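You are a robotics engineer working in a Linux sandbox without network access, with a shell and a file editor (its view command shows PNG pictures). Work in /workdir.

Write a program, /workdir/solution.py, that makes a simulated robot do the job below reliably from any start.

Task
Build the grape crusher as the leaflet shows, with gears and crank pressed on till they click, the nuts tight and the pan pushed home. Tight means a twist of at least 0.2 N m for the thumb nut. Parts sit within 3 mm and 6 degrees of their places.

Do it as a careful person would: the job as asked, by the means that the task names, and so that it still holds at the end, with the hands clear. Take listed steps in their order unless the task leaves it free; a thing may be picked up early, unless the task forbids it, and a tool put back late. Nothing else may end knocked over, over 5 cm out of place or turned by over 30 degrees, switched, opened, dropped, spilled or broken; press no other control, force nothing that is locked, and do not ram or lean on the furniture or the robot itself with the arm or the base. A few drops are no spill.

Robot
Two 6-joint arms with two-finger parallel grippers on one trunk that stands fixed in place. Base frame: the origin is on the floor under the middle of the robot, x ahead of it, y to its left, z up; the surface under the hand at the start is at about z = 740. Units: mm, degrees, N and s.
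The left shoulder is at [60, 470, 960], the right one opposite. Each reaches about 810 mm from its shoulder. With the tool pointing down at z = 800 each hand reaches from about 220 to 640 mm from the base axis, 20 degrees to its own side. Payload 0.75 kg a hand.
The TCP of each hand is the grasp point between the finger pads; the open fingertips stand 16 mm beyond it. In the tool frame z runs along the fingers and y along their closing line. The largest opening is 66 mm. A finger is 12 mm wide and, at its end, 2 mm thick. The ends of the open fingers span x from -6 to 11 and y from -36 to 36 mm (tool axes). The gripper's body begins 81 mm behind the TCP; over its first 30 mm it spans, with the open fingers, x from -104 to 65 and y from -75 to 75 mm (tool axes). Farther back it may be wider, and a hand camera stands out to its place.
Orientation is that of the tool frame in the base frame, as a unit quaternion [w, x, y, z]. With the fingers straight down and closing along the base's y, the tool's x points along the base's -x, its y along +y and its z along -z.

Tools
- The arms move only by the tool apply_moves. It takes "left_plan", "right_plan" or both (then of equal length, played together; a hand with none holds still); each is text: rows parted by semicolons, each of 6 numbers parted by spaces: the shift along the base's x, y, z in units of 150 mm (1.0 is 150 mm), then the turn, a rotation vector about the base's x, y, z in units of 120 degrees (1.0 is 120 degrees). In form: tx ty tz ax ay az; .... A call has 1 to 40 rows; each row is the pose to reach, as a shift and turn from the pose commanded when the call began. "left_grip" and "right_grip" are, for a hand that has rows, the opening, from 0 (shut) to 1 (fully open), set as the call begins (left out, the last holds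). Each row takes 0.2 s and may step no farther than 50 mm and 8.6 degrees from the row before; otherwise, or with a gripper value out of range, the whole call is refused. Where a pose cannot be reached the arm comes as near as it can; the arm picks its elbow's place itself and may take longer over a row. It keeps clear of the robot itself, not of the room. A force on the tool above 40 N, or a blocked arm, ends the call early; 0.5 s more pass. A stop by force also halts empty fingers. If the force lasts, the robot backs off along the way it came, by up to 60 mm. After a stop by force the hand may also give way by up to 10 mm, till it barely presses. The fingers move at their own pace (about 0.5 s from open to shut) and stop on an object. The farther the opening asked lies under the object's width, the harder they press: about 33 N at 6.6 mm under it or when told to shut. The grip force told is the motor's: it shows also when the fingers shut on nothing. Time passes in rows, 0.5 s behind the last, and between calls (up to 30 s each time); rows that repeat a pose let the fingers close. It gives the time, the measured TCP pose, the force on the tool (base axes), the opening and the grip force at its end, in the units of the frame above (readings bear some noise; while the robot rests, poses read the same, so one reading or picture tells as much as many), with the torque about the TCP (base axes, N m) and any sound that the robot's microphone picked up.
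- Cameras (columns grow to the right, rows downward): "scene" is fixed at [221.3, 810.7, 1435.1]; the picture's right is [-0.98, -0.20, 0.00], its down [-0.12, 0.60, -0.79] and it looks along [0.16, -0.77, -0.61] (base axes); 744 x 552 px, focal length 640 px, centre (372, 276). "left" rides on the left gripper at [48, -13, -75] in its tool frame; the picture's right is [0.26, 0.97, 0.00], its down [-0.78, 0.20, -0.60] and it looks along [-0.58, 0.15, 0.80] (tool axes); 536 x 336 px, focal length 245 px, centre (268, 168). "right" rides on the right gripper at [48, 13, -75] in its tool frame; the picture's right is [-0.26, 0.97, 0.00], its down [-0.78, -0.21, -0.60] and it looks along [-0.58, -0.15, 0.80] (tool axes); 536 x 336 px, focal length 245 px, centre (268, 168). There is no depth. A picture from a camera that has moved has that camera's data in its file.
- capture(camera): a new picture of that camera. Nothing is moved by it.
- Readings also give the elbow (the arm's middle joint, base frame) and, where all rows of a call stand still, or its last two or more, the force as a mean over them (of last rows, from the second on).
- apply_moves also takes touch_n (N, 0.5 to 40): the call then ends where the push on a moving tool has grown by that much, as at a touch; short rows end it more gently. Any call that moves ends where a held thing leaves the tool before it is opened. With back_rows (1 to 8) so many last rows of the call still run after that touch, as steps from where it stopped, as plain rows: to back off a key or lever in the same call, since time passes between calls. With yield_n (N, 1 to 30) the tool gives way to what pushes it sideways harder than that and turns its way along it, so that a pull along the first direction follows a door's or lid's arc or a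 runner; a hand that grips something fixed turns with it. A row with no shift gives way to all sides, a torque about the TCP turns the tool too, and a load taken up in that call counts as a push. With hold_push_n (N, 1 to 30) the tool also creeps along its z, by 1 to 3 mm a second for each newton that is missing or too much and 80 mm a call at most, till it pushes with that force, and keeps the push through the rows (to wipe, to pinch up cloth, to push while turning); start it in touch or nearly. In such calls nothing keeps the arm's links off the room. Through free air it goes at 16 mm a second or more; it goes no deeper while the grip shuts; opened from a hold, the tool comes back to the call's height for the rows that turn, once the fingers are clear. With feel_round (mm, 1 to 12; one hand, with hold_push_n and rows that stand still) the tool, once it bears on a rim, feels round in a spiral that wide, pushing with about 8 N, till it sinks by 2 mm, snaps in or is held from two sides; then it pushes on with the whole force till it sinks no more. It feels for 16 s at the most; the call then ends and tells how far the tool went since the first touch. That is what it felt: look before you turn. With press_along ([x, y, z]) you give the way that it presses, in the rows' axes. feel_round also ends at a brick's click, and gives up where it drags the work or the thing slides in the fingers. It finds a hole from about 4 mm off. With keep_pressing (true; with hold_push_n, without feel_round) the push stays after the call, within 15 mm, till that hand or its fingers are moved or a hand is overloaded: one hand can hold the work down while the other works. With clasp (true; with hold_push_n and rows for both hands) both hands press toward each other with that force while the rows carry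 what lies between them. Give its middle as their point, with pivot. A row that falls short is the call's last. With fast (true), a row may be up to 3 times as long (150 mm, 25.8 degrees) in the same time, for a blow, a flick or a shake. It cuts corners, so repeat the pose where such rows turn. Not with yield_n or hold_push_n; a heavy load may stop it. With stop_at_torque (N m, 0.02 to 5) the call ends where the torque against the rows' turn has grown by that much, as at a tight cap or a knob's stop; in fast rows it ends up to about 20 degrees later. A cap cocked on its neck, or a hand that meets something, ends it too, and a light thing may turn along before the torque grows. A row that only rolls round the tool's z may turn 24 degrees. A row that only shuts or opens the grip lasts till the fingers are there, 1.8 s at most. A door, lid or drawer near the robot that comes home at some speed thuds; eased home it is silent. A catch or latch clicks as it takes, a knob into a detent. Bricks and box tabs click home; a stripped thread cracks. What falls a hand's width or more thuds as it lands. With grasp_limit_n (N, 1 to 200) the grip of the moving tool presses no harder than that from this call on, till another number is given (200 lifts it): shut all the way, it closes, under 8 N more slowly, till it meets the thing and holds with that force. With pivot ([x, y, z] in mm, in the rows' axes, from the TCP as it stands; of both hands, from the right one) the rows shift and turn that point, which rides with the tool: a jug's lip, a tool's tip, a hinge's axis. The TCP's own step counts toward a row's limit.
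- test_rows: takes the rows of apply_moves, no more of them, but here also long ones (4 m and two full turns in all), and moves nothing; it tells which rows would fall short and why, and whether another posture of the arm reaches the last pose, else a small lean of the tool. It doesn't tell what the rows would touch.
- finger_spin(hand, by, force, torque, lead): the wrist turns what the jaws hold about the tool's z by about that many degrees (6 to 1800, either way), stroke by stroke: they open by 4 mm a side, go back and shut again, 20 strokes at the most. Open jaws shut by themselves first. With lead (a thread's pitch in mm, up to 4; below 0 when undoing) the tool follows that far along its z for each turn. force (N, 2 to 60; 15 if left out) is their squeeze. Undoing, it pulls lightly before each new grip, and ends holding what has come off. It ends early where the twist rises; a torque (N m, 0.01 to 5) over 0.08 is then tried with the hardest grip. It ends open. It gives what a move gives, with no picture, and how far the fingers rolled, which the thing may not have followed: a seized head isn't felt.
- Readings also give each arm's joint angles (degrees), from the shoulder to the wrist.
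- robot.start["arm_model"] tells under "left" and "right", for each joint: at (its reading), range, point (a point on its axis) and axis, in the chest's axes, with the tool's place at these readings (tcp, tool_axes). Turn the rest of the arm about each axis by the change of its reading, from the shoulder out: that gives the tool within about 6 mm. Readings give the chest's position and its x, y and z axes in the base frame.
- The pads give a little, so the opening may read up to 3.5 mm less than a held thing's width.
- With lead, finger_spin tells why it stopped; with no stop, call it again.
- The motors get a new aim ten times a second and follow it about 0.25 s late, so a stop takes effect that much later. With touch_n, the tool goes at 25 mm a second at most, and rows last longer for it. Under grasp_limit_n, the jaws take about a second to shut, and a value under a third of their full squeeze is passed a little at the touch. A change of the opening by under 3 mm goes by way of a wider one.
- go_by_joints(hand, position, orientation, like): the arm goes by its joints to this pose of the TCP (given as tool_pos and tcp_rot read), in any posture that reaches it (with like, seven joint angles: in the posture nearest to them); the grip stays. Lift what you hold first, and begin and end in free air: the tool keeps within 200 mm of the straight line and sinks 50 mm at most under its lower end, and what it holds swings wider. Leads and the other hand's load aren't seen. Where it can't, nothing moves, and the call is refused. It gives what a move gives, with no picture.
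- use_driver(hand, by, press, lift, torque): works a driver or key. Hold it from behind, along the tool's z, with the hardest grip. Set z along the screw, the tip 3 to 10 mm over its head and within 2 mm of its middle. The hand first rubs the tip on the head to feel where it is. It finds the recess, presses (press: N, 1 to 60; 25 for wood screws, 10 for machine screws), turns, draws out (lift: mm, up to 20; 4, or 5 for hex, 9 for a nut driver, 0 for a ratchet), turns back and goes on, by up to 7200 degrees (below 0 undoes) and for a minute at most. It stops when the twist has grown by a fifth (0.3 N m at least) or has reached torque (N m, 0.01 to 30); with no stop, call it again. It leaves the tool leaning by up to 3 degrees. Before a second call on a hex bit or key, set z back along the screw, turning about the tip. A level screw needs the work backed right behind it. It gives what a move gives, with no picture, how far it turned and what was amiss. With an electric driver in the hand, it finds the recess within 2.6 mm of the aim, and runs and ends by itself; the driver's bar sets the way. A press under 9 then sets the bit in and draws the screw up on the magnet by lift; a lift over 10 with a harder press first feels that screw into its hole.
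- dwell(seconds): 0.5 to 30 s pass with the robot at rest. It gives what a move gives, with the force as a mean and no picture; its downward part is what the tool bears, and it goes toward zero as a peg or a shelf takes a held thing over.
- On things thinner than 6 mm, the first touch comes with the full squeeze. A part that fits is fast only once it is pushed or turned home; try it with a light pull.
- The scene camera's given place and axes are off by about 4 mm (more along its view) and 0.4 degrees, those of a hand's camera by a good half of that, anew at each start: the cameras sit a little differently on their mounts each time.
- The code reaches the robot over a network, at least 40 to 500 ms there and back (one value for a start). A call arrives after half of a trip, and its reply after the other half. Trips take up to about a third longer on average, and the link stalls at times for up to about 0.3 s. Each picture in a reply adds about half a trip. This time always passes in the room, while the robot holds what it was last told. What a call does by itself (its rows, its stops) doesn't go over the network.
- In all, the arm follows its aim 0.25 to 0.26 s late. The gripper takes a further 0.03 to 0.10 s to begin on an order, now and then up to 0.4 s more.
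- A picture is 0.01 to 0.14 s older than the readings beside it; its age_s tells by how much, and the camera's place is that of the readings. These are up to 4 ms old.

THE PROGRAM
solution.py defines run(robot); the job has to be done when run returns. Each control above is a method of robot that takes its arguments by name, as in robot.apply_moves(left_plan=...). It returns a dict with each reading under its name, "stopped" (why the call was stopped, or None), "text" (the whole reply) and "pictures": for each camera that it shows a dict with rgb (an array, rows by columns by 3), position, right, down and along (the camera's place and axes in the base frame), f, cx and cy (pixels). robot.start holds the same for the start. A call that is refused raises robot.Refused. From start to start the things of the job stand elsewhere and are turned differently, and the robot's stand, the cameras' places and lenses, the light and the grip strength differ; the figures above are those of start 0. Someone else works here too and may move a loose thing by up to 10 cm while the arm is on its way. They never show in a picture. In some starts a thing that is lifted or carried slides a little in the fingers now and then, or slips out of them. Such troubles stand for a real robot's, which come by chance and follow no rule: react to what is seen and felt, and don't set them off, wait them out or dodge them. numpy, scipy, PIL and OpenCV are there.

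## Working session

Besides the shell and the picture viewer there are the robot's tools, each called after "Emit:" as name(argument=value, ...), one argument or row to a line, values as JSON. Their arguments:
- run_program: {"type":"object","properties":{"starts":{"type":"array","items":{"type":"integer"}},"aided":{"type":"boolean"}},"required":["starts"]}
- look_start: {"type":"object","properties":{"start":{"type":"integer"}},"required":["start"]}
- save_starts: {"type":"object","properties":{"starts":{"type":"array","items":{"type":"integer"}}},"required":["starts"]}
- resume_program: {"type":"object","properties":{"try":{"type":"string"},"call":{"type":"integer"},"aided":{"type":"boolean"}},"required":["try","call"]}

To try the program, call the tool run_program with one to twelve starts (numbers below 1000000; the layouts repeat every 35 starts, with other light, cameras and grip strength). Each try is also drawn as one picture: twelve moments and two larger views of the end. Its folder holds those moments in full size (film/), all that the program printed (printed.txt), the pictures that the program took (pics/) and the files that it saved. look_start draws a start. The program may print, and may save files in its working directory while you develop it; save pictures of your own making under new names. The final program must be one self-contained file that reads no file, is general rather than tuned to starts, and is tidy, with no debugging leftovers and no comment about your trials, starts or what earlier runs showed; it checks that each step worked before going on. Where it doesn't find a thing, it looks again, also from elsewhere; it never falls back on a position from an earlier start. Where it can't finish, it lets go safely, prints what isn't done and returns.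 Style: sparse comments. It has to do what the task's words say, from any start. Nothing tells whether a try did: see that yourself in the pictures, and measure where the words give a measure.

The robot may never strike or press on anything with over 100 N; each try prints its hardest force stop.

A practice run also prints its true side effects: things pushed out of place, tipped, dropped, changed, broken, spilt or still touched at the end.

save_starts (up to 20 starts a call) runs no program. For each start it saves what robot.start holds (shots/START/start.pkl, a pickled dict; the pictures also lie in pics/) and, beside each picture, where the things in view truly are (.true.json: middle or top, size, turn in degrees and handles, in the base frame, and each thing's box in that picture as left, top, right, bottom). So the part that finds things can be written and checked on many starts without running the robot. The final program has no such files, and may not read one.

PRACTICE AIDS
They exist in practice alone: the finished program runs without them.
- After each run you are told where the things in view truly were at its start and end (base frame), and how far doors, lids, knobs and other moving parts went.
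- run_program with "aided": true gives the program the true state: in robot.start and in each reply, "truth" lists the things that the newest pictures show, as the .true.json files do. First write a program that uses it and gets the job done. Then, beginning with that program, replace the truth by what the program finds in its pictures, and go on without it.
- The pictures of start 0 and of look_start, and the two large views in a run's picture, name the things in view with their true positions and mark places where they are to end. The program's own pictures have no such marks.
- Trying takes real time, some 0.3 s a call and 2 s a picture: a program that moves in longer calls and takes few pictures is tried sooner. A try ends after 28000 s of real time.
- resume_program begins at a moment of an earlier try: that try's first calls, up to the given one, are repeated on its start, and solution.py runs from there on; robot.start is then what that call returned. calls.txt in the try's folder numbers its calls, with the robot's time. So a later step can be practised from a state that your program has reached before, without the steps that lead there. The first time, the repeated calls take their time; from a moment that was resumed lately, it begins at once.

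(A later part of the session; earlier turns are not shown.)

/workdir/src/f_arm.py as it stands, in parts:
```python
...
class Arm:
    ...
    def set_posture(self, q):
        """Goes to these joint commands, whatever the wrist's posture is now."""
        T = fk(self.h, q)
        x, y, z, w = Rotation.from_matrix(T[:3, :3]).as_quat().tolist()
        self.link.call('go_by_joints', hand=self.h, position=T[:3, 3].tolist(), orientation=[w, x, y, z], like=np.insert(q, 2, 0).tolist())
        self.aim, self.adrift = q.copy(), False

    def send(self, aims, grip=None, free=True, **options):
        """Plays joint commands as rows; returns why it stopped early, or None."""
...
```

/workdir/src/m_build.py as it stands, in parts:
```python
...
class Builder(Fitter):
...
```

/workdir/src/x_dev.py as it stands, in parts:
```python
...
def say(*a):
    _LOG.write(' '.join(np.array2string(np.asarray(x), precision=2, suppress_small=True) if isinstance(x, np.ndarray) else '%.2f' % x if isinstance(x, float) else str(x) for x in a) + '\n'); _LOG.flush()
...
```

```bash
cd /workdir; cat src/j_plan.py src/k_hand.py
```

```text
# ---------------------------------------------------------------- grasps, and plans that chain them

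STAND_OFF = 42.0
LANDMARKS = lattice([-56, 50], [-90, -45, 0, 45, 90], [10, 60, 115])


def fan(point, closing, approach, leans, depth, width, cost=0.0):
    """Grasps that close along one line, leaning about it, with the fingertips this far beyond a point."""
    grasps = []
    for lean, y in itertools.product(leans, (closing, -closing)):
        z = rot(closing, lean) @ approach
        R = np.array([np.cross(y, z), y, z]).T
        grasps.append((pose(R, point + z * depth - R @ TIP), width, cost))
    return grasps


def grasps_of(kind):
    o = np.zeros(3)
    if kind == 'block':
        return (fan(o, X, -Z, range(0, 181, 6), 4.5, 18) + fan(o, Y, -Z, range(0, 181, 15), 5, 27.8, 1.0)
                + fan(6 * Z, Y, -Z, range(30, 55, 6), 6, 27.8, 1.0) + fan(9.5 * Y, Z, X, range(0, 360, 15), 5, 16.6, 1.5))
    if kind == 'nut':
        return fan(2.5 * Z, Y, -Z, range(0, 181, 9), 4, 25.8)
    if kind == 'bar':
        spots = [(y * Y + 4.75 * Z, abs(y) / 50) for y in (0, 20, -20, 44, -44, 60, -60)]
        return sum((fan(p, X, -Z, range(0, 66, 6), 4.5, 14, c) + fan(p, X, Z, range(0, 61, 15), 2.3, 14, c)
                    + fan(p, Z, X, range(-60, 61, 15), 4, 8.5, c) for p, c in spots), [])
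    if kind.endswith('roller'):
        return sum((fan(x * X, Y, -Z, range(-50, 21, 10), 5, 39.2, abs(x) / 20) for x in (0, -12)), [])
    if kind.endswith('gear'):
        return [(G, w, 1.5 * (1 - G[0, 2])) for G, w, _ in fan(o, rot(X, 15) @ Y, rot(X, 15) @ -Z, range(-90, 1, 10), 3, 45.4)]
    if kind == 'crank':
        return [(pose(rot(X, a)) @ G, w, (a / 70) ** 2) for a in range(-48, 49, 12) for G, w, _ in fan(o, Y, -Z, range(-80, 1, 10), 5, 21.2)]
    if kind == 'pan':
        return fan(-62 * X, Y, -Z, range(-70, -9, 10), 4, 16) + sum((fan([-48.8, y, 12], X, -Z, range(-50, 51, 10), 7, 2, 0.5) for y in (-24, 24)), [])
    return (fan([0, 41, 36], unit([0, 46.1, -8.9]), -unit([0, 8.9, 46.1]), range(-60, 61, 10), 7, 1.7)
            + fan([44.1, 0, 36], unit([46.1, 0, -6.2]), -unit([6.2, 0, 46.1]), range(-60, 61, 10), 7, 1.7))


def spins(kind):
    """The turns that leave a part as it is."""
    axis, step = {'nut': (Z, 15), 'pan': (Z, 360), 'crank': (Z, 360), 'short roller': (X, 6), 'long roller': (X, 6),
                  'yellow gear': (X, 30), 'red gear': (X, 30)}.get(kind, (Z, 180))
    return np.array([pose(rot(axis, a)) for a in range(0, 360, step)])


def usable(kind, G, width):
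    """Whether a grasp leaves the rest of the hand clear of the part."""
    finger, body = HANDS['left']
    shape = SHAPES[kind]
    return apart(body, G, shape, np.eye(4), 9) > 8 and min(apart(finger, G @ L, shape, np.eye(4), 2) for L in jaws(width + 6)) > 1.5


class Station:
    """A pose at which a part may be taken or left; way leads out of it."""

    def __init__(self, T, way, cost=0.0, role='table'):
        self.T, self.way, self.cost, self.role = T, np.asarray(way, float), cost, role


class Grasp:
    def __init__(self, arm, T, width, station):
        self.arm, self.T, self.width, self.station = arm, T, width, station


class Planner(Seeker):
    """Finds how to take a part and get it to a goal, setting it down or handing it over on the way if need be."""

    grasp_lists = {}

    def free_spots(self, thing, avoid=()):
        """Level places with room round them for a part, well spread."""
        size = max(thing.shape.radius * 0.75, 30)
        P = lattice(np.arange(-200, 160, 20), np.arange(-560, 500, 20), [0]) + self.frame.T[:3, 3]
        rims = np.array([self.ground(P + d) for d in ring(2, 0, min(thing.shape.radius, 62) + 6, 12)])
        P[:, 2] = rims[0] + 12
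        others = [(t.shape, t.T) for t in self.things if t is not thing and t.state != 'held' and not t.kind.endswith('board')]
        posts = [(np.vstack(t.shape.solids[1:]), t.T) for t in self.things if t.kind.endswith('board')]
        room = np.min([shape.depth(put(inv(T), P)) for shape, T in others + list(avoid)], 0)
        for V, T in posts:
            room = np.minimum(room, np.linalg.norm(put(T, V)[:, None, :2] - P[:, :2], axis=2).min(0))
        reach = np.min([np.linalg.norm(P - shoulder(h), axis=1) for h in SIDE], 0)
        keep = (np.ptp(rims, axis=0) == 0) & (room > size + 8) & (reach < 680) & (reach > 370) & (P[:, 0] - self.frame.T[0, 3] > size - 225)
        P, score, spots = P[keep], np.minimum(room[keep], size + 40) - 0.06 * np.linalg.norm(P[keep] - self.frame.T[:3, 3] + 130 * X, axis=1), []
        while len(P) and len(spots) < 14:
            spots.append(P[score.argmax()])
            far = np.linalg.norm(P - spots[-1], axis=1) > 55
            P, score = P[far], score[far]
        return spots

    def stopovers(self, thing, avoid=()):
        sides = [(up, period) for up, period in SIDES_UP[thing.kind][:4 if thing.kind == 'block' else 3 if thing.kind == 'nut' else 1]]
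        stations = [Station(self.laid(thing.shape, rot(Z, a) @ onto(up, Z), p), 25 * Z, 0.0 if up[2] > 0.9 else 1.5)
                    for p in self.free_spots(thing, avoid) for up, period in sides for a in range(0, period, 15 if up[2] > 0.9 else 30)]
        if thing.kind == 'bar':
            stations += [Station(pose(rot(Z, a) @ rot(X, b) @ rot(Y, c), [400, 0, 1010]), 0 * Z, 1.5, 'air')
                         for a in range(0, 180, 30) for b in (-40, 0, 40, 90) for c in range(0, 360, 30)]
        return stations

    def reach_costs(self, h, T, way):
        """A quick price for tool poses, from the arm's posture and the table alone."""
        cost = np.full(T.shape[:-2], np.inf)
        body = HANDS[h][1]
        ok = (T[..., 2, 2] < 0.3) & (T[..., 2, :3] @ body.V[::3].T + T[..., 2, 3:] > TABLE + 8).all(-1)
        T, way = T[ok], np.broadcast_to(way, cost.shape + (3,))[ok]
        back, out = T.copy(), T.copy()
        back[:, :3, 3] -= T[:, :3, 2] * STAND_OFF
        out[:, :3, 3] += way
        q = [self.cal.roughly(h, U) for U in (T, back, out)]
        swing = np.maximum(np.abs(q[1] - q[0]).max(1), np.abs(q[2] - q[0]).max(1))
        lean = 0.8 * (1 + T[:, 2, 2]) + 4 * np.minimum(T[:, 2, 0], 0) ** 2
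        cost[ok] = np.nan_to_num(strain(q[0]) + 0.5 * np.maximum(strain(q[1]), strain(q[2])) + (swing / 30) ** 4 + lean, nan=np.inf, posinf=np.inf)
        return cost

    def blindness(self, h, T):
        """A price for tool poses whose camera sees little of the frame."""
        C = T @ self.cal.mount(h)
        Q = (put(self.frame.T, LANDMARKS) - C[..., None, :3, 3]) @ C[..., :3, :3]
        seen = (np.abs(Q[..., 0]) < Q[..., 2]) & (Q[..., 1] > -0.62 * Q[..., 2]) & (Q[..., 1] < 0.25 * Q[..., 2])
        return 3 * np.maximum(1 - seen.sum(-1) / 4, 0) ** 2

    def crowding(self, thing, grasp, others):
        """The price of how little room a grasp leaves at a station."""
        h, T, way = grasp.arm.h, grasp.T, grasp.station.way
        wide = grasp.width + (5 if grasp.station.role == 'goal' else 7)
        room = self.room(h, T, wide, others)
        if room > 0.7:
            near = min(self.room(h, shifted(T, -T[:3, 2] * d), wide, others) for d in (12, 26, STAND_OFF))
            room = min(room, near, *(self.room(h, shifted(T, way * share), grasp.width, others) for share in (0.5, 1)))
        if room > 0.7 and grasp.station.role == 'table':
            lifted = shifted(grasp.station.T, 6 * Z)
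            room = min(room, self.gap_to(thing.shape, lifted, others, 6) * 2 - 3)
        return 1.5 * (1 - room / 8) ** 2 if room > 0.7 else np.inf

    def hand_parts(self, h, T, width):
        finger, body = HANDS[h]
        return [(body, T)] + [(finger, T @ L) for L in jaws(width)]

    def plan(self, thing, goals, stopovers=(), ignore=()):
        """The cheapest chain of grasps from where a part is to a goal, as (take, leave) pairs, and its price."""
        kind, arms = thing.kind, list(self.arms.values())
        if kind not in self.grasp_lists:
            self.grasp_lists[kind] = [g for g in grasps_of(kind) if usable(kind, *g[:2])]
        classes = [(arm, *g) for arm in arms for g in self.grasp_lists[kind]]
        holder = next((a for a in arms if a.held is thing), None)
        if holder:
            classes.append((holder, inv(holder.hold), holder.span, 0.0))
        start = Station(thing.T, thing.way, 0.0, 'start')
        stations, S = [start] + list(goals) + list(stopovers), spins(kind)
        places = np.array([s.T for s in stations])[:, None, None] @ S[None, None]
        G, hands = np.array([c[1] for c in classes]), np.array([c[0].h for c in classes])
        ways = np.array([s.way for s in stations])[:, None, None]
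        table = np.empty((len(stations), len(classes), len(S)), np.float32)
        for h in SIDE:
            T = places @ G[None, hands == h, None]
            table[:, hands == h] = self.reach_costs(h, T, ways)
            for m, station in enumerate(stations):
                if station.role == 'goal':
                    table[m, hands == h] += self.blindness(h, at(*station.way) @ T[m])
        table += np.array([c[3] for c in classes])[:, None] / 2 + np.array([s.cost for s in stations])[:, None, None] / 2
        if holder:
            table[0], table[0, -1] = np.inf, 0
        air = np.array([s.role == 'air' for s in stations])
        others, checked = self.around(thing, *ignore), {(0, len(classes) - 1, 0)} if holder else set()
        costs, other_hand = table.min(2), hands[:, None] != np.array(list(SIDE))
        for _ in range(4000):
            chain, price = cheapest(costs, len(goals), air, other_hand, len(classes) - 1 if holder else None)
            if not chain:
                break
            steps, sound = [], True
            for m, k in chain:
                n = int(table[m, k].argmin())
                steps.append(Grasp(classes[k][0], places[m, 0, n] @ G[k], classes[k][2], stations[m]))
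                steps[-1].part = places[m, 0, n]
                if sound and (m, k, n) not in checked:
                    checked.add((m, k, n))
                    extra = self.crowding(thing, steps[-1], others)
                    table[m, k, n] += extra
                    costs[m, k], sound = table[m, k].min(), extra < 0.25
            for i in range(1, len(steps) - 1, 2):
                give, take = steps[i:i + 2]
                if sound and give.station.role == 'air' and not self.can_pass(give, take):
                    costs[chain[i + 1]], sound = np.inf, False
            if sound:
                return list(zip(steps[::2], steps[1::2])), price
        return None, np.inf

    def can_pass(self, give, take):
        giver = self.hand_parts(give.arm.h, give.T, give.width + 12)
        return (norm(give.T[:3, 3] - take.T[:3, 3]) > 38 and angle(give.T[:3, 2], take.T[:3, 2]) > 70
                and min(self.room(take.arm.h, shifted(take.T, -take.T[:3, 2] * d), take.width + 14, giver, 14) for d in (0, STAND_OFF)) > 12)


def cheapest(costs, goals, air, other_hand, held):
    """The best chain of (station, grasp) from station 0 to one of the next few, by up to three grasps.

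    In the air a part can only pass from one hand to the other."""
    first = 1 + goals
    values, moves = [costs[1:first].min(0)], []
    for _ in range(2 if len(costs) > first else 0):
        onward = costs[first:] + values[-1]
        if held is not None:
            onward[:, held] = np.inf
        by_hand = np.stack([np.where(air[first:, None] & ~other_hand[:, j], np.inf, onward) for j in (0, 1)])
        then, rest = by_hand.argmin(2), by_hand.min(2)
        mine = other_hand[:, 0].astype(int)
        total = costs[first:] + rest[mine].T + 3.0
        via = total.argmin(0)
        moves.append((first + via, then[mine, via]))
        values.append(total.min(0))
    totals = costs[0] + np.array(values)
    legs, k = np.unravel_index(totals.argmin(), totals.shape)
    price, chain = float(totals[legs, k]), [(0, k)]
    if not np.isfinite(price):
        return None, price
    for via, then in moves[:legs][::-1]:
        chain += [(via[k], k), (via[k], then[k])]
        k = then[k]
    return chain + [(1 + costs[1:first, k].argmin(), k)], price


# ---------------------------------------------------------------- taking, carrying and leaving parts

def pivoted(doubt, lever):
    """A pose covariance about a point, for a body whose origin lies at lever from it."""
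    B = np.eye(6)
    B[3:, :3] = np.cross(np.eye(3), lever).T * math.pi / 180
    return B @ doubt @ B.T


class Handler(Planner):
    """Moves parts about, checking each grasp by the fingers' width and by sight."""

    def confirm(self, thing):
        """Makes sure of how a loose part lies; one that is not there is looked for."""
        if thing.kind in COUNT and not thing.sure:
            place = thing.T
            fit = self.inspect((thing.kind,), place, thing)
            if not fit:
                self.things.remove(thing)
                self.recover(place[:3, 3])
                raise Trouble('a %s was not where it had been seen' % thing.kind)
            thing.put_at(fit.T)
            thing.sure = True

    def refit(self, thing, view):
        """Corrects the pose of a part that a hand is over; False if it is not there."""
        fit = locate(view, thing.shape, thing.T, spread(1.5, 1.5), self.around(thing))
        if fit.support > 0.5 and fit.strain < 25:
            thing.put_at(fit.T, thing.anchor)
            return True
        return False

    def widest(self, arm, T, width, others):
        for extra in (22, 16, 12, 9, 7):
            if all(self.room(arm.h, shifted(T, -T[:3, 2] * d), min(width + extra, 66), others) > 2.5 for d in (0, 12, 26)):
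                break
        return min(width + extra, 66)

    def take(self, thing, grasp):
        arm, G = grasp.arm, inv(thing.T) @ grasp.T
        self.travel(arm, shifted(grasp.T, -grasp.T[:3, 2] * STAND_OFF), opening=self.widest(arm, grasp.T, grasp.width, self.around(thing)))
        thing.sure = False
        if not self.refit(thing, self.snap(arm)):
            raise Trouble('a %s has moved' % thing.kind)
        self.close_on(arm, thing, thing.T @ G, grasp.width)
        self.lift(arm, thing.way)
        self.see_hold(arm, self.snap(arm))

    def close_on(self, arm, thing, T, width):
        arm.inside = unit(thing.way)
        stop = arm.follow(arm.line(shifted(T, -T[:3, 2] * 6))) or arm.shift(put(T, TIP), TIP, T[:3, 2])
        if stop:
            raise Trouble('the fingers met something beside a %s' % thing.kind)
        arm.settle(T, TIP, 0.7, T[:3, 2], 2)
        arm.grip(0)
        if not -4.5 < arm.width - width < 2.5:
            raise Trouble('the fingers did not close on a %s as they should' % thing.kind)
        arm.hold = inv(arm.T) @ thing.T
        arm.hold[1, 3] -= put(arm.hold, put(inv(thing.T) @ T, TIP))[1]
        arm.held, arm.span, arm.clasp, thing.state = thing, width, arm.width, 'held'

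    def lift(self, arm, way):
        stop = arm.follow(arm.line(shifted(arm.T, way)))
        arm.inside = None
        if stop:
            raise Trouble('a %s did not come away: %s' % (arm.held.kind, stop))

    def see_hold(self, arm, view):
        """Finds how a part lies between the fingers, in which it may have turned or slid."""
        thing, tool, others = arm.held, arm.T, self.around()
        T, pad, R = tool @ arm.hold, put(tool, TIP - 4 * Z), tool[:3, :3]
        doubt = pivoted(spread([2, 5, 2], [2.5, 0.4, 2.5], R), T[:3, 3] - pad)
        fit = Fit(thing.shape, [view], T, doubt, (5, 4, 3, 2, 1.4, 1, 0.8, 0.8), others, True)
        if fit.support < 0.72:
            steps = np.arange(-9, 9.1, 1.5)
            guesses = rank(thing.shape, [view], [about(pad, rot(R[:, 1], a)) @ T for a in range(-45, 46, 3)], lattice(steps, [0], steps) @ R.T, 3, others, True)
            fits = [Fit(thing.shape, [view], U, doubt, (5, 4, 3, 2, 1.4, 1, 0.8, 0.8), others, True) for U in guesses[:4]]
            fit = max(fits + [fit], key=lambda f: f.support + 0.05 * (f is fit))
        if fit.support < 0.45 or arm.width < arm.clasp - 5:
            arm.held = None
            self.things.remove(thing)
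            self.lost_at = tool[:3, 3]
            raise Trouble('a %s is not in the hand' % thing.kind)
        arm.hold = inv(tool) @ fit.T
        return fit

    def let_go(self, arm, T, state, anchor=None):
        """Opens the fingers and draws them back, leaving the part at T."""
        thing = arm.held
        arm.grip(self.widest(arm, arm.T, arm.span, self.around()))
        arm.held, thing.state = None, state
        thing.put_at(T, anchor)
        self.draw_back(arm)

    def draw_back(self, arm, way=None):
        way = -arm.T[:3, 2] * STAND_OFF if way is None else way
        arm.follow(arm.line(shifted(arm.T, way)), free=False)
        arm.inside = None

    def set_down(self, thing, leave):
        arm = leave.arm
        self.travel(arm, shifted(leave.T, 25 * Z))
        self.see_hold(arm, self.snap(arm))
        T = leave.part @ inv(arm.hold)
        if norm(gap(T, leave.T)[:3]) > 6:
            return
        arm.inside = Z
        if arm.follow(arm.line(shifted(T, 6 * Z))) or arm.shift(put(T, TIP) - 0.5 * Z, TIP, free=False):
            self.lift(arm, 25 * Z)
        self.let_go(arm, self.laid(thing.shape, leave.part[:3, :3], put(arm.T @ arm.hold, thing.shape.mid)), 'loose')
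        thing.way, thing.sure = 25 * Z, self.refit(thing, self.snap(arm))

    def fetch(self, thing, goals, avoid=()):
        """Gets a part into a hand that can leave it at one of the goals, and returns how."""
        for _ in range(9):
            if thing.state != 'held':
                self.confirm(thing)
            legs, price = self.plan(thing, goals)
            if price > 7:
                legs, price = self.plan(thing, goals, self.stopovers(thing, avoid))
            if not legs:
                raise Trouble('no grasp gets a %s to its place' % thing.kind)
            take, leave = legs[0]
            if thing.state != 'held':
                self.take(thing, take)
            elif len(legs) == 1:
                return leave
            else:
                self.set_down(thing, leave)
        raise Trouble('a %s does not get into a fit grasp' % thing.kind)

    def put_aside(self, thing, avoid=()):
        for _ in range(3):
            self.set_down(thing, self.fetch(thing, [s for s in self.stopovers(thing, avoid) if s.role == 'table'], avoid))
            if thing.state != 'held':
                return
        raise Trouble('a %s cannot be set down' % thing.kind)

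    def regain(self):
        """After a trouble, gets the hands into free air and finds what has gone astray."""
        for arm in self.arms.values():
            if arm.inside is not None and arm.held:
                self.lift(arm, 30 * arm.inside)
            elif arm.inside is not None:
                arm.grip(min(max(arm.opening, arm.width + 8), 66))
                self.draw_back(arm)
            if arm.held:
                self.see_hold(arm, self.snap(arm))
        self.recover(self.lost_at)
```

```bash
cd /workdir; cat src/l_fit.py src/m_build.py src/x_dev.py src/t8.py; cat tools/st.sh tools/lg.sh mk.sh
```

```text
# ---------------------------------------------------------------- putting parts in

POKES = np.array([leaning(a, tilt, roll) for tilt in range(0, 81, 10) for a in (range(-180, 180, 15) if tilt else (0,)) for roll in range(0, 360, 30)])


def untried(tried, way):
    """The likeliest place of a hole, across a way, after it was missed at some places."""
    P = lattice(*[np.arange(-3, 3.1, 0.2)] * 2, [0]) @ onto(Z, way).T
    apart = np.linalg.norm(P[:, None] - np.reshape(tried, (-1, 3)), axis=2)
    weight = (1 + (P * P).sum(1) / 1.5) ** -2.5 * (1 - 0.8 * np.exp(-(apart / 0.8) ** 4)).prod(1)
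    return P[(np.exp(-((P[:, None] - P) ** 2).sum(2) / 0.5) @ weight).argmax()]


class Fitter(Handler):
    """Lines parts up with the frame by sight and pushes them home. Places are in the frame's coordinates."""

    def frame_in(self, view, hidden=()):
        """The frame's pose as a view has it."""
        T, doubt = self.cal.expect(view, 'frame')
        doubt = doubt + pivoted(spread(0.25, 0.8), T[:3, 3] - put(T, 110 * Z))
        fit = locate(view, FRAME, T, doubt, self.around(self.frame) + list(hidden))
        return fit.T if fit.support > 0.5 else T

    def sight(self, arm):
        """Where the frame is, and how the part lies in the hand, from one picture."""
        view = self.snap(arm)
        self.see_hold(arm, view)
        return self.frame_in(view, [(arm.held.shape, arm.T @ arm.hold)])

    def line_up(self, arm, goal, point, way, turn):
        """Brings the held part to a pose; one point of the tool matters most, and along a way it matters least."""
        T = goal @ inv(arm.hold)
        for _ in range(4):
            if norm(gap(T, arm.T)[:3]) < turn and norm(put(T, point) - put(arm.T, point)) < 7:
                break
            if arm.follow(arm.line(shifted(T, -1.5 * way))):
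                raise Trouble('a %s met something on its way' % arm.held.kind)
        arm.settle(T, point, 0.5, way, 4, 9)

    def seat(self, arm, local, lead, way, depth, turn=1.3, short=1.0):
        """Slides the held part along a way to a pose from where it could first touch; where it sticks, it is tried beside."""
        F, tried, out = self.sight(arm), [], depth
        arm.inside = -F[:3, :3] @ way
        if arm.follow(arm.line(F @ shifted(local, -way * (depth + 6)) @ inv(arm.hold))):
            raise Trouble('a %s met something on its way' % arm.held.kind)
        F = self.sight(arm)
        for _ in range(12):
            aside, point, ahead = untried(tried, way), put(arm.hold, lead), F[:3, :3] @ way
            self.line_up(arm, F @ shifted(local, aside - way * (out + 2.5)), point, ahead, turn)
            say('    peck from', gap(inv(F) @ arm.T @ arm.hold, local), 'aside', aside)
            left = arm.slide(put(F, put(local, lead) + aside), point, ahead, within=0.7 * short)
            miss = put(inv(F) @ arm.T, point) - put(local, lead)
            F = self.sight(arm)
            off = gap(inv(F) @ arm.T @ arm.hold, local)
            say('    peck to', miss, 'left', float(left), 'seen', off, arm.force)
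            if left < short + 0.5 and -off[3:] @ way < short + 1.5 and norm(off[:3]) < 3 + 3 * turn:
                return F
            stuck = min(max(left, -off[3:] @ way), depth)
            tried, out = (tried if stuck > out - 3 else []) + [miss - way * (miss @ way)], stuck
            arm.shift(arm.T[:3, 3] - ahead * (out + 2.5 - left), along=ahead, free=False)
        raise Trouble('a %s does not go in' % arm.held.kind)

    def click_on(self, arm, F, local, lead):
        """Pushes the held part along its shaft, harder and harder, till it clicks."""
        clicks, point, way = self.link.clicks, put(arm.hold, lead), F[:3, 0]
        for force in (5, 8, 11, 14, 17, 20, 23):
            arm.push(force * (way - 0.25 * Z), point, way)
            say('    push', force, gap(inv(F) @ arm.T @ arm.hold, local), arm.force, self.link.clicks - clicks)
            if self.link.clicks > clicks:
                break
        arm.relax()
        self.cal.loosen('frame', 3, 1.5)
        return self.link.clicks > clicks

    def found_at(self, thing, view, local, rises=(0,), way=Z):
        """A built part's pose by a picture; it may stand out along a way."""
        F, others = self.frame_in(view, [(thing.shape, thing.T)]), self.around(thing)
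        guesses = [F @ shifted(local, way * d) for d in rises]
        guesses = rank(thing.shape, [view], guesses, np.zeros((1, 3)), 2, others)[:3]
        fit = max((Fit(thing.shape, [view], T, spread(3, 1.2), others=others) for T in guesses), key=lambda f: f.support)
        say('    found', thing.kind, float(fit.support), int(fit.size), gap(inv(F) @ fit.T, local))
        return inv(F) @ fit.T if fit.support > 0.5 else None

    def poke(self, points, way, distance, force, thing):
        """Pushes a part along with the shut fingertips, till one of these points of it is where it belongs."""
        F, others, options = self.frame.T, self.around(thing), []
        way = F[:3, :3] @ way
        tips = np.vstack([put(L, FINGER.solids[0][:4]) for L in jaws(0)])
        weights = np.exp(POKES.transpose(0, 2, 1) @ way @ tips.T)
        touch = weights @ tips / weights.sum(1, keepdims=True)
        for arm, (k, point) in itertools.product(self.arms.values(), enumerate(points)):
            T = np.array([pose(R, put(F, point) - R @ p) for R, p in zip(POKES, touch)])
            cost = self.reach_costs(arm.h, T, -way * (distance + 12)) + (np.degrees(np.arccos(POKES[:, :, 2] @ way)) / 45) ** 2
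            options += [(c + 0.2 * k + 0.3 * (np.abs(arm.q - PARKED).max() < 8), arm, U, p) for c, U, p in zip(cost, T, touch) if np.isfinite(c)]
        best = (np.inf,)
        for cost, arm, T, tip in sorted(options, key=lambda o: o[0]):
            if cost < best[0]:
                before, room = shifted(T, -way * (distance + 4)), self.room(arm.h, T, 0, others)
                if room > 0.5:
                    room = min(room, self.room(arm.h, before, 0, others), self.room(arm.h, before, 0, [(thing.shape, thing.T)]) + 3)
                best = min(best, (cost + 4 * (1 - room / 8) ** 2 if room > 0.5 else np.inf, arm, T, tip, room), key=lambda b: b[0])
        if not np.isfinite(best[0]):
            raise Trouble('no finger can push a %s' % thing.kind)
        _, arm, T, tip, room = best
        say('    poke plan', arm.h, float(best[0]), float(room), T[:3, 2], put(inv(F) @ T, tip))
        self.travel(arm, shifted(T, -way * (distance + 8) - T[:3, 2] * 15), 0)
        seen = self.frame_in(self.snap(arm))
        T, arm.inside = seen @ inv(F) @ T, -way
        arm.follow(arm.line(shifted(T, -way * (distance + 6))))
        arm.shift(put(T, tip) - way * (distance + 1.5), tip, way)
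        if distance > 30:
            arm.follow(arm.line(shifted(T, -way * 5), 5), free=False)
        self.press(arm, way, force, 2.4)
        short = (put(T, tip) - put(arm.T, tip)) @ way
        say('    poke', arm.h, put(inv(seen) @ arm.T, tip), arm.force, float(short))
        self.draw_back(arm, -way * min(distance + 6, 24) - arm.T[:3, 2] * 25)
        return arm, short

    def goal(self, local, way, cost=0.0):
        return Station(self.frame.T @ local, self.frame.T[:3, :3] @ way, cost, 'goal')

    def offer(self, thing, goals, farther=10 * Z):
        """Brings a part near the way in to one of its goals; returns the arm and the goal in the frame's coordinates."""
        F = self.frame.T
        leave = self.fetch(thing, goals)
        self.travel(leave.arm, shifted(leave.T, leave.station.way + farther))
        return leave.arm, inv(F) @ leave.part

    def leave_at(self, arm, local):
        self.let_go(arm, self.frame.T @ local, 'built', 'frame')
        return self.snap(arm)


# ---------------------------------------------------------------- the leaflet's steps

class Builder(Fitter):
    def pick(self, kind, goals):
        """The part of a kind that is easiest to get to its goal."""
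        things = [t for t in self.things if t.kind == kind and t.state != 'built']
        if len(things) > 1:
            things.sort(key=lambda t: min(self.plan(t, goals)[1], 12) + norm(t.T[:3, 3] - goals[0].T[:3, 3]) / 300 - 99 * (t.state == 'held'))
        return things[0]

    def clear_way(self, zone, *kept):
        """Moves the loose parts out of a box in front of the frame."""
        zone = Shape([zone], 30), self.frame.T
        for thing in self.things:
            if thing.state != 'fixed' and thing.kind in COUNT and thing not in kept and (thing.state == 'held' or apart(thing.shape, thing.T, *zone, 1) < 1):
                self.put_aside(thing, [zone])

    def put_pan(self):
        pan = self.pick('pan', [])
        if pan.state != 'held':
            self.clear_way(box(-205, -56, -62, 62, 0, 80), pan)
        arm, local = self.offer(pan, [self.goal(at(-60, 0, 33), -54 * X)], 16 * Z - 6 * X)
        F = self.line_up(arm, shifted(local, -54 * X), 50 * X, X)
        if arm.follow(arm.line(F @ local @ inv(arm.hold), 5), free=False):
            raise Trouble('the pan does not go in')
        arm.shift(arm.T[:3, 3] - 1.5 * Z, free=False)
        self.let_go(arm, self.frame.T @ at(-60, 0, 30.6), 'loose', 'frame')
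        arm, short = self.poke([[-79.6, 0, 31]], X, 54, 12, pan)
        pan.local, pan.state = at(-6, 0, 30.6), 'built'
        self.found_at(pan, self.snap(arm), pan.local, range(0, 30, 2), -X)

    def put_block(self, x, y):
        home = at(x, y, 95.3)
        goals = [self.goal(home, 34 * Z), self.goal(shifted(home, 24.5 * Z), 11 * Z, 3)]
        block = self.pick('block', goals)
        arm, local = self.offer(block, goals)
        deep = local[2, 3] < 100
        self.seat(arm, shifted(local, 0 * Z if deep else -1 * Z), -8 * Z, -Z, 28 if deep else 4.5, bottom=deep)
        found = self.found_at(block, self.leave_at(arm, home), home, range(0, 27, 2))
        if found is not None and found[2, 3] > 97.5:
            block.local = found
            points = [[x + dx, y + dy, 94.4] for dx in (-2, -5, -7.5) for dy in (0, 2.5, -2.5)]
            arm, short = self.poke(points, -Z, found[2, 3] - 95.3 + 8, 6, block)
            block.local = home
            self.found_at(block, self.snap(arm), home, range(0, 27, 2))

    def put_roller(self, kind, y):
        home = at(0, y, 99.5)
        roller = self.pick(kind, [])
        arm, local = self.offer(roller, [self.goal(shifted(home, d * Z), (38 - d) * Z, d / 5) for d in (0, 3, 6, 9, 12)], 6 * Z)
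        self.seat(arm, local, np.zeros(3), -Z, 130 - local[2, 3])
        self.found_at(roller, self.leave_at(arm, home), home, range(0, 20, 2))

    def put_bar(self, x):
        home = at(x, 0, 114.5)
        goals = [self.goal(home @ pose(rot(Y, -r), r / 8 * Z), 34 * Z, r / 2) for r in (0, 4, 8)]
        bar = self.pick('bar', goals)
        arm, local = self.offer(bar, goals)
        self.seat(arm, local, np.zeros(3), -Z, 27, turn=0.4)
        self.found_at(bar, self.leave_at(arm, home), home, range(0, 30, 2))

    def put_gear(self, kind, y, phases):
        gear = self.pick(kind, [])
        depth = 10 if y > 0 else 30.2
        arm, local = self.offer(gear, [self.goal(pose(rot(X, a), [-65.7, y, 99.5]), -(depth + 7) * X) for a in phases], -8 * X)
        F = self.seat(arm, local, 5 * X, X, depth, short=4)
        self.click_on(arm, F, local, 5 * X)
        found = self.found_at(gear, self.leave_at(arm, local), local, range(0, 10, 2), -X)
        gear.local = local if found is None else found

    def put_hopper(self):
        home = at(0, 0, 123.5)
        hopper = self.pick('hopper', [])
        arm, local = self.offer(hopper, [self.goal(home, 26 * Z)])
        self.seat(arm, local, np.zeros(3), -Z, 18.5, turn=0.4)
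        self.found_at(hopper, self.leave_at(arm, home), home, range(0, 22, 2))

    def put_crank(self):
        crank = self.pick('crank', [])
        arm, local = self.offer(crank, [self.goal(pose(rot(X, a), [-80.3, -21, 99.5]), -27 * X, (a / 60) ** 2) for a in range(-48, 49, 12)], -8 * X)
        F = self.seat(arm, local, 9 * X, X, 19.4, short=6)
        self.click_on(arm, F, local, 9 * X)
        self.found_at(crank, self.leave_at(arm, local), local, range(0, 20, 2), -X)

    def steps(self):
        def mesh():
            first = next(t for t in self.things if t.kind == 'yellow gear').local
            return [15 - math.degrees(math.atan2(first[2, 1], first[1, 1]))]

        return ([('pan', self.put_pan)]
                + [('block%d' % n, lambda p=p: self.put_block(*p)) for n, p in enumerate(itertools.product((50, -50), (21, -21)))]
                + [('short', lambda: self.put_roller('short roller', 21)), ('long', lambda: self.put_roller('long roller', -21))]
                + [('bar0', lambda: self.put_bar(50)), ('bar1', lambda: self.put_bar(-50))]
                + [('yellow', lambda: self.put_gear('yellow gear', 21, range(0, 30, 6))), ('red', lambda: self.put_gear('red gear', -21, mesh()))]
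                + [('hopper', self.put_hopper), ('crank', self.put_crank)])

import pickle, time as _time
_LOG = open('log.txt', 'w')
def say(*a):
    _LOG.write(' '.join(np.array2string(np.asarray(x), precision=2, suppress_small=True) if isinstance(x, np.ndarray) else '%.2f' % x if isinstance(x, float) else str(x) for x in a) + '\n'); _LOG.flush()
_N = [0]
TRUTH = {}
_snap, _call = Bench.view_of, Link.call
def _view_of(self, arm, picture):
    v = _snap(self, arm, picture); v.n = _N[0]; _N[0] += 1
    pickle.dump(dict(pic={k: picture[k] for k in ('position', 'right', 'down', 'along', 'f', 'cx', 'cy')}, rgb=cv2.imencode('.png', v.rgb[..., ::-1])[1], hand=arm.h, q=arm.q, width=arm.width, x=self.cal.x.copy(), base=dict(self.cal.base),
        things=[(t.kind, t.state, t.T) for t in self.things], hold=(arm.held.kind, arm.hold) if arm.held else None, time=self.link.last['time'], truth=self.link.truth), open('v%03d.pkl' % v.n, 'wb'))
    say('  view', v.n, arm.h, 't', float(self.link.last['time']), 'call', self.link.n)
    return v
Bench.view_of = _view_of
Link.n, Link.truth = 0, None
def _linkcall(self, name, **k):
    r = _call(self, name, **k); self.n += 1
    if 'truth' in r: self.truth = r['truth']
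    if r.get('stopped'): say('  STOP', name, r['stopped'][:150])
    for line in r['text'].split('\n'):
        if 'out of reach' in line or line.startswith('heard'): say('  TEXT', self.n, line[:250])
    return r
Link.call = _linkcall
_add = Calibration.add
def _caladd(self, view, name, fit):
    T = self.expect(view, name)[0]; _add(self, view, name, fit)
    say('    cal', name, 'sup', float(fit.support), 'size', int(fit.size), 'strain', float(fit.strain), gap(fit.T, T))
Calibration.add = _caladd

def _trace(cls, name, show=None):
    f = getattr(cls, name)
    def g(self, *a, **k):
        t0 = _time.time()
        try: r = f(self, *a, **k)
        except Trouble as e:
            say('  !', name, e); raise
        if show: say(' ', name, *show(self, r, *a), '(%.1fs cpu-wall)' % (_time.time() - t0) if _time.time() - t0 > 3 and name == 'plan' else '')
        return r
    setattr(cls, name, g)
def _leg(g): return '%s:%s/w%d/lean%d' % (g.station.role, g.arm.h[0], g.width, angle(g.T[:3, 2], -Z))
_trace(Planner, 'plan', lambda s, r, t, *a: (t.kind, t.state, t.T[:3, 3], float(r[1]), [(_leg(a), _leg(b)) for a, b in r[0] or []]))
_trace(Seeker, 'inspect', lambda s, r, k, T, *a: (k, T[:3, 3], '->', *((r.kind, r.T[:3, 3], r.T[2, :3], float(r.merit), float(r.support)) if r else ())))
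_trace(Handler, 'close_on', lambda s, r, arm, t, T, w: (t.kind, 'width', arm.width, 'of', w, 'miss', gap(arm.T, T), arm.force))

_see = Handler.see_hold
def _see_hold(self, arm, view):
    H = arm.hold
    try: fit = _see(self, arm, view)
    except Trouble as e:
        say('  ! see_hold', e); raise
    say('    hold', arm.held.kind, 'sup', float(fit.support), 'size', int(fit.size), 'change', gap(arm.hold, H), 'width', arm.width) if fit.support < 0.65 or np.abs(gap(arm.hold, H)).max() > 1.3 else 0; return fit
Handler.see_hold = _see_hold
_fin = Fitter.frame_in
def _frame_in(self, view, *a):
    F = _fin(self, view, *a); say('    frame', gap(F, self.frame.T)) if np.abs(gap(F, self.frame.T)).max() > 1.5 or np.abs(gap(F, self.frame.T)).max() < 1e-6 else 0; return F
Fitter.frame_in = _frame_in
for _n in ('set_down', 'regain'): _trace(Handler, _n, lambda s, r, *a: ('done t', float(s.link.last['time'])))
def checkpoint(b, name):
    say('== checkpoint', name, 'call', b.link.n, 't', float(b.link.last['time']))
    st = dict(prior=b.cal.prior, cal=(b.cal.x, b.cal.cov, b.cal.seen, b.cal.base), wood=b.wood, wall=b.wall, n=b.link.n,
              things=[{k: v for k, v in t.__dict__.items() if k not in ('cal', 'shape')} for t in b.things],
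              arms={h: {k: (b.things.index(v) if k == 'held' and v else v) for k, v in a.__dict__.items() if k not in ('cal', 'link', 'dice')} for h, a in b.arms.items()})
    pickle.dump(st, open('ck_%s.pkl' % name, 'wb'))
    pickle.dump(st['cal'], open('cal.pkl', 'wb'))
def restore(b, st):
    b.cal.x, b.cal.cov, b.cal.seen, b.cal.base = st['cal']; b.wood, b.wall, b.views = st['wood'], st['wall'], []
    b.cal.prior = st.get('prior', b.cal.prior)
    for d in st['things']:
        t = b.add(d['kind'], {**SHAPES, **FIXTURES, 'leaflet': LEAFLET}[d['kind']], d['local']); t.__dict__.update(d)
    b.frame = [t for t in b.things if t.kind == 'frame'][0]
    for h, d in st['arms'].items():
        b.arms[h].__dict__.update(d)
        if d['held'] is not None: b.arms[h].held = b.things[d['held']]
        b.arms[h].read()
    b.link.n = st['n']
#--
_MOVES = open('moves.pkl', 'wb')
_send = Arm.send
def _armsend(self, aims, grip=None, free=True, **k):
    q0, a0, band = self.q.copy(), self.aim.copy(), self.band(self.q)
    r = _send(self, aims, grip, free, **k)
    pickle.dump(dict(h=self.h, q0=q0, a0=a0, q=self.q, aim=self.aim, aims=aims, F=self.force, M=self.torque, free=free, k=k, stop=r, held=self.held and self.held.kind, band=band, n=self.link.n, adrift=self.adrift, width=self.width), _MOVES); _MOVES.flush()
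    return r
Arm.send = _armsend
def truth(b, name):
    return [(t['centre'], t['yaw'], t.get('tilt')) for t in b.link.truth or [] if name in t['name'] and norm(np.array(t['centre'][:2]) - b.frame.T[:2, 3]) < 150]
def resumed(robot):
    import base64
    b = Builder(robot); restore(b, pickle.loads(base64.b64decode(STATE))); return b

def run(robot):
    import traceback
    b = Builder(robot)
    if 'STATE' in globals():
        import base64; restore(b, pickle.loads(base64.b64decode(STATE)))
    else:
        b.take_stock()
        checkpoint(b, 'stock')
    steps = b.steps()
    names = [n for n, _ in steps]
    for name, step in steps[names.index(AFTER) + 1 if globals().get('AFTER') in names else 0:]:
        if name in globals().get('SKIP', ()): continue
        for k in range(4):
            try:
                if k: b.regain()
                step(); break
            except Trouble as e:
                say('TROUBLE', name, e)
            except Exception:
                say('CRASH', traceback.format_exc()); return
        else:
            say('GAVE UP', name); return
        checkpoint(b, name)
        if name == globals().get('UNTIL'): return
#!/bin/bash
# st.sh test dir ck [extra python lines] : build a resume solution
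cd /workdir
python - "$2" "$3" > /tmp/state.py <<'P'
import sys,base64,pickle
raw=open('/workdir/runs/%s/ck_%s.pkl'%(sys.argv[1],sys.argv[2]),'rb').read()
print('\nSTATE = %r\nAFTER = %r'%(base64.b64encode(raw),sys.argv[2]))
print('resume at call',pickle.loads(raw)['n'],file=sys.stderr)
P
cat src/[a-n]_*.py src/x_dev.py src/$1.py /tmp/state.py > solution.py; echo "$4" >> solution.py; python -c "import ast;ast.parse(open('solution.py').read())"
#!/bin/bash
# lg.sh dir [from-checkpoint]
sed -n "/== checkpoint ${2:-stock}/,\$p" /workdir/runs/$1/log.txt | grep -v "^  view\|    cal " | cut -c1-${W:-230}
#!/bin/bash
cd /workdir; cat src/[a-n]_*.py src/x_dev.py src/$1.py > solution.py; python -c "import ast;ast.parse(open('solution.py').read())"
```

```bash
cd /workdir; nproc; free -g; cat tools/k1.py tools/k3.py tools/off.py tools/p1.py tools/p2.py
```

```text
2
               total        used        free      shared  buff/cache   available
Mem:               3           0           3           0           0           3
Swap:              0           0           0
import sys; sys.path.insert(0,'tools')
from dev2 import *
import pickle
def moves(d):
    f=open(d+'/moves.pkl','rb'); out=[]
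    while True:
        try: out.append(pickle.load(f))
        except EOFError: return out
np.set_printoptions(precision=2,suppress=True,linewidth=200)
if __name__=='__main__':
  for d in sys.argv[1:]:
    M=moves(d)
    for h in SIDE:
        m=[x for x in M if x['h']==h and not x['k'] and not x['stop']]
        tau=[];e=[];lev=[]
        for x in m:
            T,axes,points=chain(h,x['q'])
            t=axes@x['M']+(np.cross(axes,T[:3,3]-points)@x['F'])/1000
            tau.append(t);e.append(x['aim']-x['q']);lev.append(leverage(h,x['q']))
        tau,e,lev=map(np.array,(tau,e,lev))
        print(d,h,len(m))
        for j in range(6):
            A=np.c_[e[:,j],lev[:,j],np.ones(len(e))]
            c=np.linalg.lstsq(A,tau[:,j],rcond=None)[0]
            print('  j',j,c,'res',np.std(A@c-tau[:,j]).round(3),'std',np.std(tau[:,j]).round(3), 'e std',np.std(e[:,j]).round(3))
from k1 import *
M=moves(sys.argv[1]); a,b=int(sys.argv[2]),int(sys.argv[3])
for x in M:
    if a<=x['n']<=b:
        h=x['h']; d=gap(fk(h,x['aim']),fk(h,x['a0'])); m=gap(fk(h,x['q']),fk(h,x['q0']))
        print(x['n'],'T' if norm(d[:3])>1e-3 else 's','f' if x['free'] else '-',len(x['aims']),'cmd',d[3:].round(1),'went',m[3:].round(1),'da',(x['aim']-x['a0'])[:5],'dq',(x['q']-x['q0'])[:5],'e',(x['q']-x['aim'])[:5])
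        last=x
print(last['q'],last['band'])
exec(open('/workdir/tools/dev2.py').read())
def say(*a): print(*a)
def leg(g): return '%s:%s/w%d/lean%d' % (g.station.role, g.arm.h[0], g.width, angle(g.T[:3, 2], -Z))
_x=open('/workdir/src/x_dev.py').read(); exec(_x[_x.index('def restore'):].split('\n#--')[0])
class Still(Exception): pass
def offline(f):
    st=pickle.load(open(f,'rb')); start={}
    for h,d in st['arms'].items():
        T=fk(h,d['q']); x,y,z,w=Rotation.from_matrix(T[:3,:3]).as_quat()
        start.update({h+'_tcp_rot':[w,x,y,z],h+'_tool_pos':T[:3,3],h+'_joint angles':np.insert(d['q'],2,0),h+'_force':[0,0,0],h+'_wrist_torque':[0,0,0],h+'_gripper_width':d['width']})
    R=type('R',(),dict(start=start))(); b=Builder(R); restore(b,st)
    for a in b.arms.values():
        def follow(path,*x,a=a,**k): a.q=np.array(path[-1]); print('  follow',a.h,len(path),a.T[:3,3])
        a.follow=follow; a.set_posture=lambda q:None
    return b
exec(open('/workdir/tools/dev2.py').read())
class FA:
    def __init__(s,h): s.h=h; s.held=None; s.q=PARKED
def fake(x,y):
    b=Planner.__new__(Planner); b.cal=Calibration(); b.things=[]; b.cal.base['frame']=at(x,y,740); b.frame=b.add('frame',FRAME,np.eye(4),'frame'); b.wall=y+WALL
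    b.add('leaflet',LEAFLET,at(180,0,0),'frame'); b.arms={h:FA(h) for h in SIDE}; return b
def best_at(b,kind,st):
    th=Thing(b.cal,kind,SHAPES[kind],st[0].T); out={}
    gs=[g for g in grasps_of(kind) if usable(kind,*g[:2])]; G=np.array([g[0] for g in gs]); S=spins(kind); others=b.around()
    for h in SIDE:
        T=np.array([s.T for s in st])[:,None,None]@S[None,None]@G[None,:,None]; c=b.reach_costs(h,T,st[0].way)+np.array([g[2] for g in gs])[:,None]+np.array([s.cost for s in st])[:,None,None]; best=(np.inf,None)
        for i in np.argsort(c.ravel())[:400]:
            k=np.unravel_index(i,c.shape)
            if not c[k]<best[0]: break
            e=c[k]+b.crowding(th,Grasp(b.arms[h],T[k],gs[k[1]][1],st[k[0]]),others)
            if e<best[0]: best=(e,angle(T[k][:3,2],-Z),gs[k[1]][1],k[0])
        out[h]=best
    return ' '.join('%s%.1f/%d/w%d/%d'%(h[0].upper(),*v) for h,v in out.items() if v[1] is not None) or 'NONE'
if __name__=='__main__':
  print({k:(len(grasps_of(k)),sum(usable(k,*g[:2]) for g in grasps_of(k))) for k in SHAPES})
  for x,y in ((480,-150),(480,55),(530,-50),(535,0),(532,50),(579,-55),(576,-97)):
    b=fake(x,y); F=b.frame.T; print('==',x,y)
    def go(kind,p,way,alts):
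        r=best_at(b,kind,[Station(F@pose(R,np.add(p,(0,0,dz))),way-dz*Z,c,'goal') for R,dz,c in alts]); b.add(kind,SHAPES[kind],at(*p),'frame','built'); return r
    I=np.eye(3); b.add('pan',SHAPES['pan'],at(-6,0,31),'frame','built')
    print(' blocks',' | '.join(go('block',(a,c,95.3),34*Z,[(I,0,0),(I,23,1.5)]) for a in (50,-50) for c in (21,-21)))
    print(' rollers',' | '.join(go(k,(0,c,99.5),30*Z,[(I,d,d/5) for d in (0,3,6,9,12)]) for k,c in (('short roller',21),('long roller',-21))))
    print(' bars',' | '.join(go('bar',(a,0,114.5),34*Z,[(rot(Y,-r),r/8,r/4) for r in (0,4,8)]) for a in (50,-50)))
exec(open('/workdir/tools/dev2.py').read())
def say(*a): print(*a)
class FA:
    def __init__(s,h): s.h=h; s.held=None; s.q=PARKED
def fake(x,y):
    b=Builder.__new__(Builder); b.cal=Calibration(); b.things=[]; b.cal.base['frame']=at(x,y,740); b.frame=b.add('frame',FRAME,np.eye(4),'frame'); b.wall=y+WALL
    b.add('leaflet',LEAFLET,at(180,0,0),'frame'); b.arms={h:FA(h) for h in SIDE}; return b
def leg(g): return '%s:%s/w%d/lean%d' % (g.station.role, g.arm.h[0], g.width, angle(g.T[:3, 2], -Z))
if __name__=='__main__':
    b=fake(510,-50)
    for p,yaw in (((349,-38),29),((623,200),89),((472,389),-45)):
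        t=b.add('block',SHAPES['block'],b.laid(SHAPES['block'],rot(Z,yaw),np.array(p,float)),None,'loose')
        goals=[b.goal(at(50,21,95.3),34*Z),b.goal(at(50,21,118.3),11*Z,3)]
        t0=time.time(); r=b.plan(t,goals); print(r[1],[(leg(a),leg(c)) for a,c in r[0] or []],time.time()-t0)
        t0=time.time(); st=b.stopovers(t); r=b.plan(t,goals,st); print(len(st),r[1],[(leg(a),leg(c)) for a,c in r[0] or []],time.time()-t0)
```

View /workdir/start0/pics/000_scene.png

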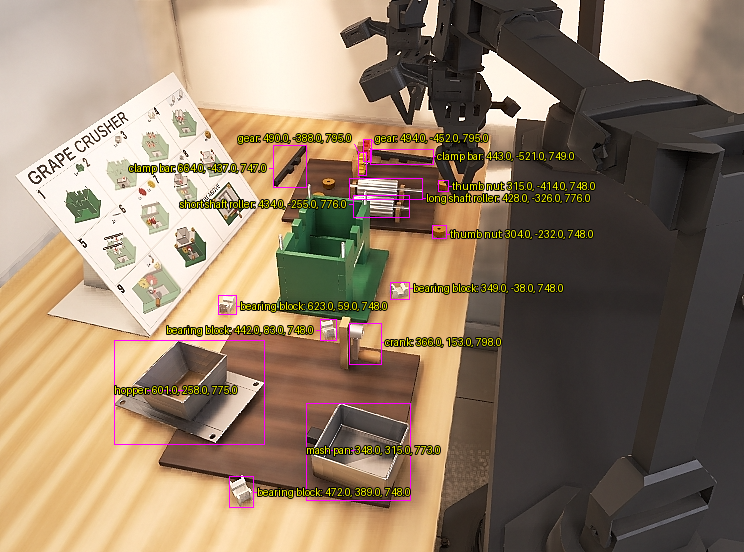

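```bash
cd /workdir; cat > src/t12.py <<'E'

def run(robot):
    b = Builder(robot)
    arm = b.arms['right']
    q0 = np.array([44, 0, 100, 40, 50, 60.])
    arm.set_posture(q0)
    out = {}
    for mode in ('joints', 'rows', 'rows2', 'joints'):
        arm.set_posture(q0 - 3); arm.set_posture(q0)
        E, t0 = [], b.link.last['time']
        for i in range(1, 15):
            q = q0 + 0.3 * i * np.array([1, 1, 1, 1, 1, 1])
            if mode == 'joints': arm.set_posture(q)
            elif mode == 'rows': arm.send([q], free=False)
            else: arm.send([q, q, q], free=False)
            E.append(arm.q - q)
        E = np.array(E)
        say(mode, 'dt', float((b.link.last['time'] - t0) / 14), 'mean', E.mean(0), 'std', E.std(0))
        say(E.T)
    say(b.link.last['text'])
E
./mk.sh t12
```

```text
(no output)
```

Emit:
run_program(
  starts=[9],
  aided=true,
)

```text
start 9: the program ran to its end; ended at 76 s after 65 calls; force stops 0; side effects: none; picture: runs/029_start9/film.png
truly, at the start (base frame, mm): mash pan middle [363.0, 454.0, 773.0], turned -3.0 degrees; bearing block middle [291.0, 40.0, 748.0], turned -92.0 degrees; bearing block middle [398.0, -54.0, 748.0], turned -119.0 degrees; bearing block middle [373.0, 136.0, 748.0], turned 26.0 degrees; bearing block middle [533.0, 130.0, 748.0], turned -22.0 degrees; short shaft roller middle [454.0, -194.0, 776.0], turned -90.0 degrees; long shaft roller middle [444.0, -264.0, 776.0], turned -90.0 degrees; clamp bar middle [649.0, -172.0, 749.0], turned -90.0 degrees; clamp bar middle [559.0, -468.0, 749.0], turned -20.0 degrees; hopper middle [587.0, 362.0, 776.0], turned -103.0 degrees; gear middle [502.0, -330.0, 795.0], turned -90.0 degrees; gear middle [502.0, -394.0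, 795.0], turned -90.0 degrees; crank middle [413.0, 254.0, 798.0], turned -97.0 degrees; thumb nut middle [697.0, -256.0, 748.0], turned 110.0 degrees; thumb nut middle [316.0, -375.0, 748.0], turned 0.0 degrees; thumb nut middle [301.0, -188.0, 748.0], turned -58.0 degrees
truly, at the end (base frame, mm): mash pan middle [363.0, 454.0, 773.0], turned -3.0 degrees; bearing block middle [291.0, 40.0, 748.0], turned -92.0 degrees; bearing block middle [398.0, -54.0, 748.0], turned -119.0 degrees; bearing block middle [373.0, 136.0, 748.0], turned 26.0 degrees; bearing block middle [533.0, 130.0, 748.0], turned -22.0 degrees; short shaft roller middle [454.0, -194.0, 776.0], turned -90.0 degrees; long shaft roller middle [444.0, -264.0, 776.0], turned -90.0 degrees; clamp bar middle [649.0, -172.0, 749.0], turned -90.0 degrees; clamp bar middle [559.0, -468.0, 749.0], turned -20.0 degrees; hopper middle [587.0, 362.0, 776.0], turned -103.0 degrees; gear middle [502.0, -330.0, 795.0], turned -90.0 degrees; gear middle [502.0, -394.0, 795.0], turned -90.0 degrees; crank middle [413.0, 254.0, 798.0], turned -97.0 degrees; thumb nut middle [697.0, -256.0, 748.0], turned 110.0 degrees; thumb nut middle [301.0, -188.0, 748.0], turned -58.0 degrees; thumb nut middle [480.0, -331.0, 759.0], turned -65.0 degrees
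```

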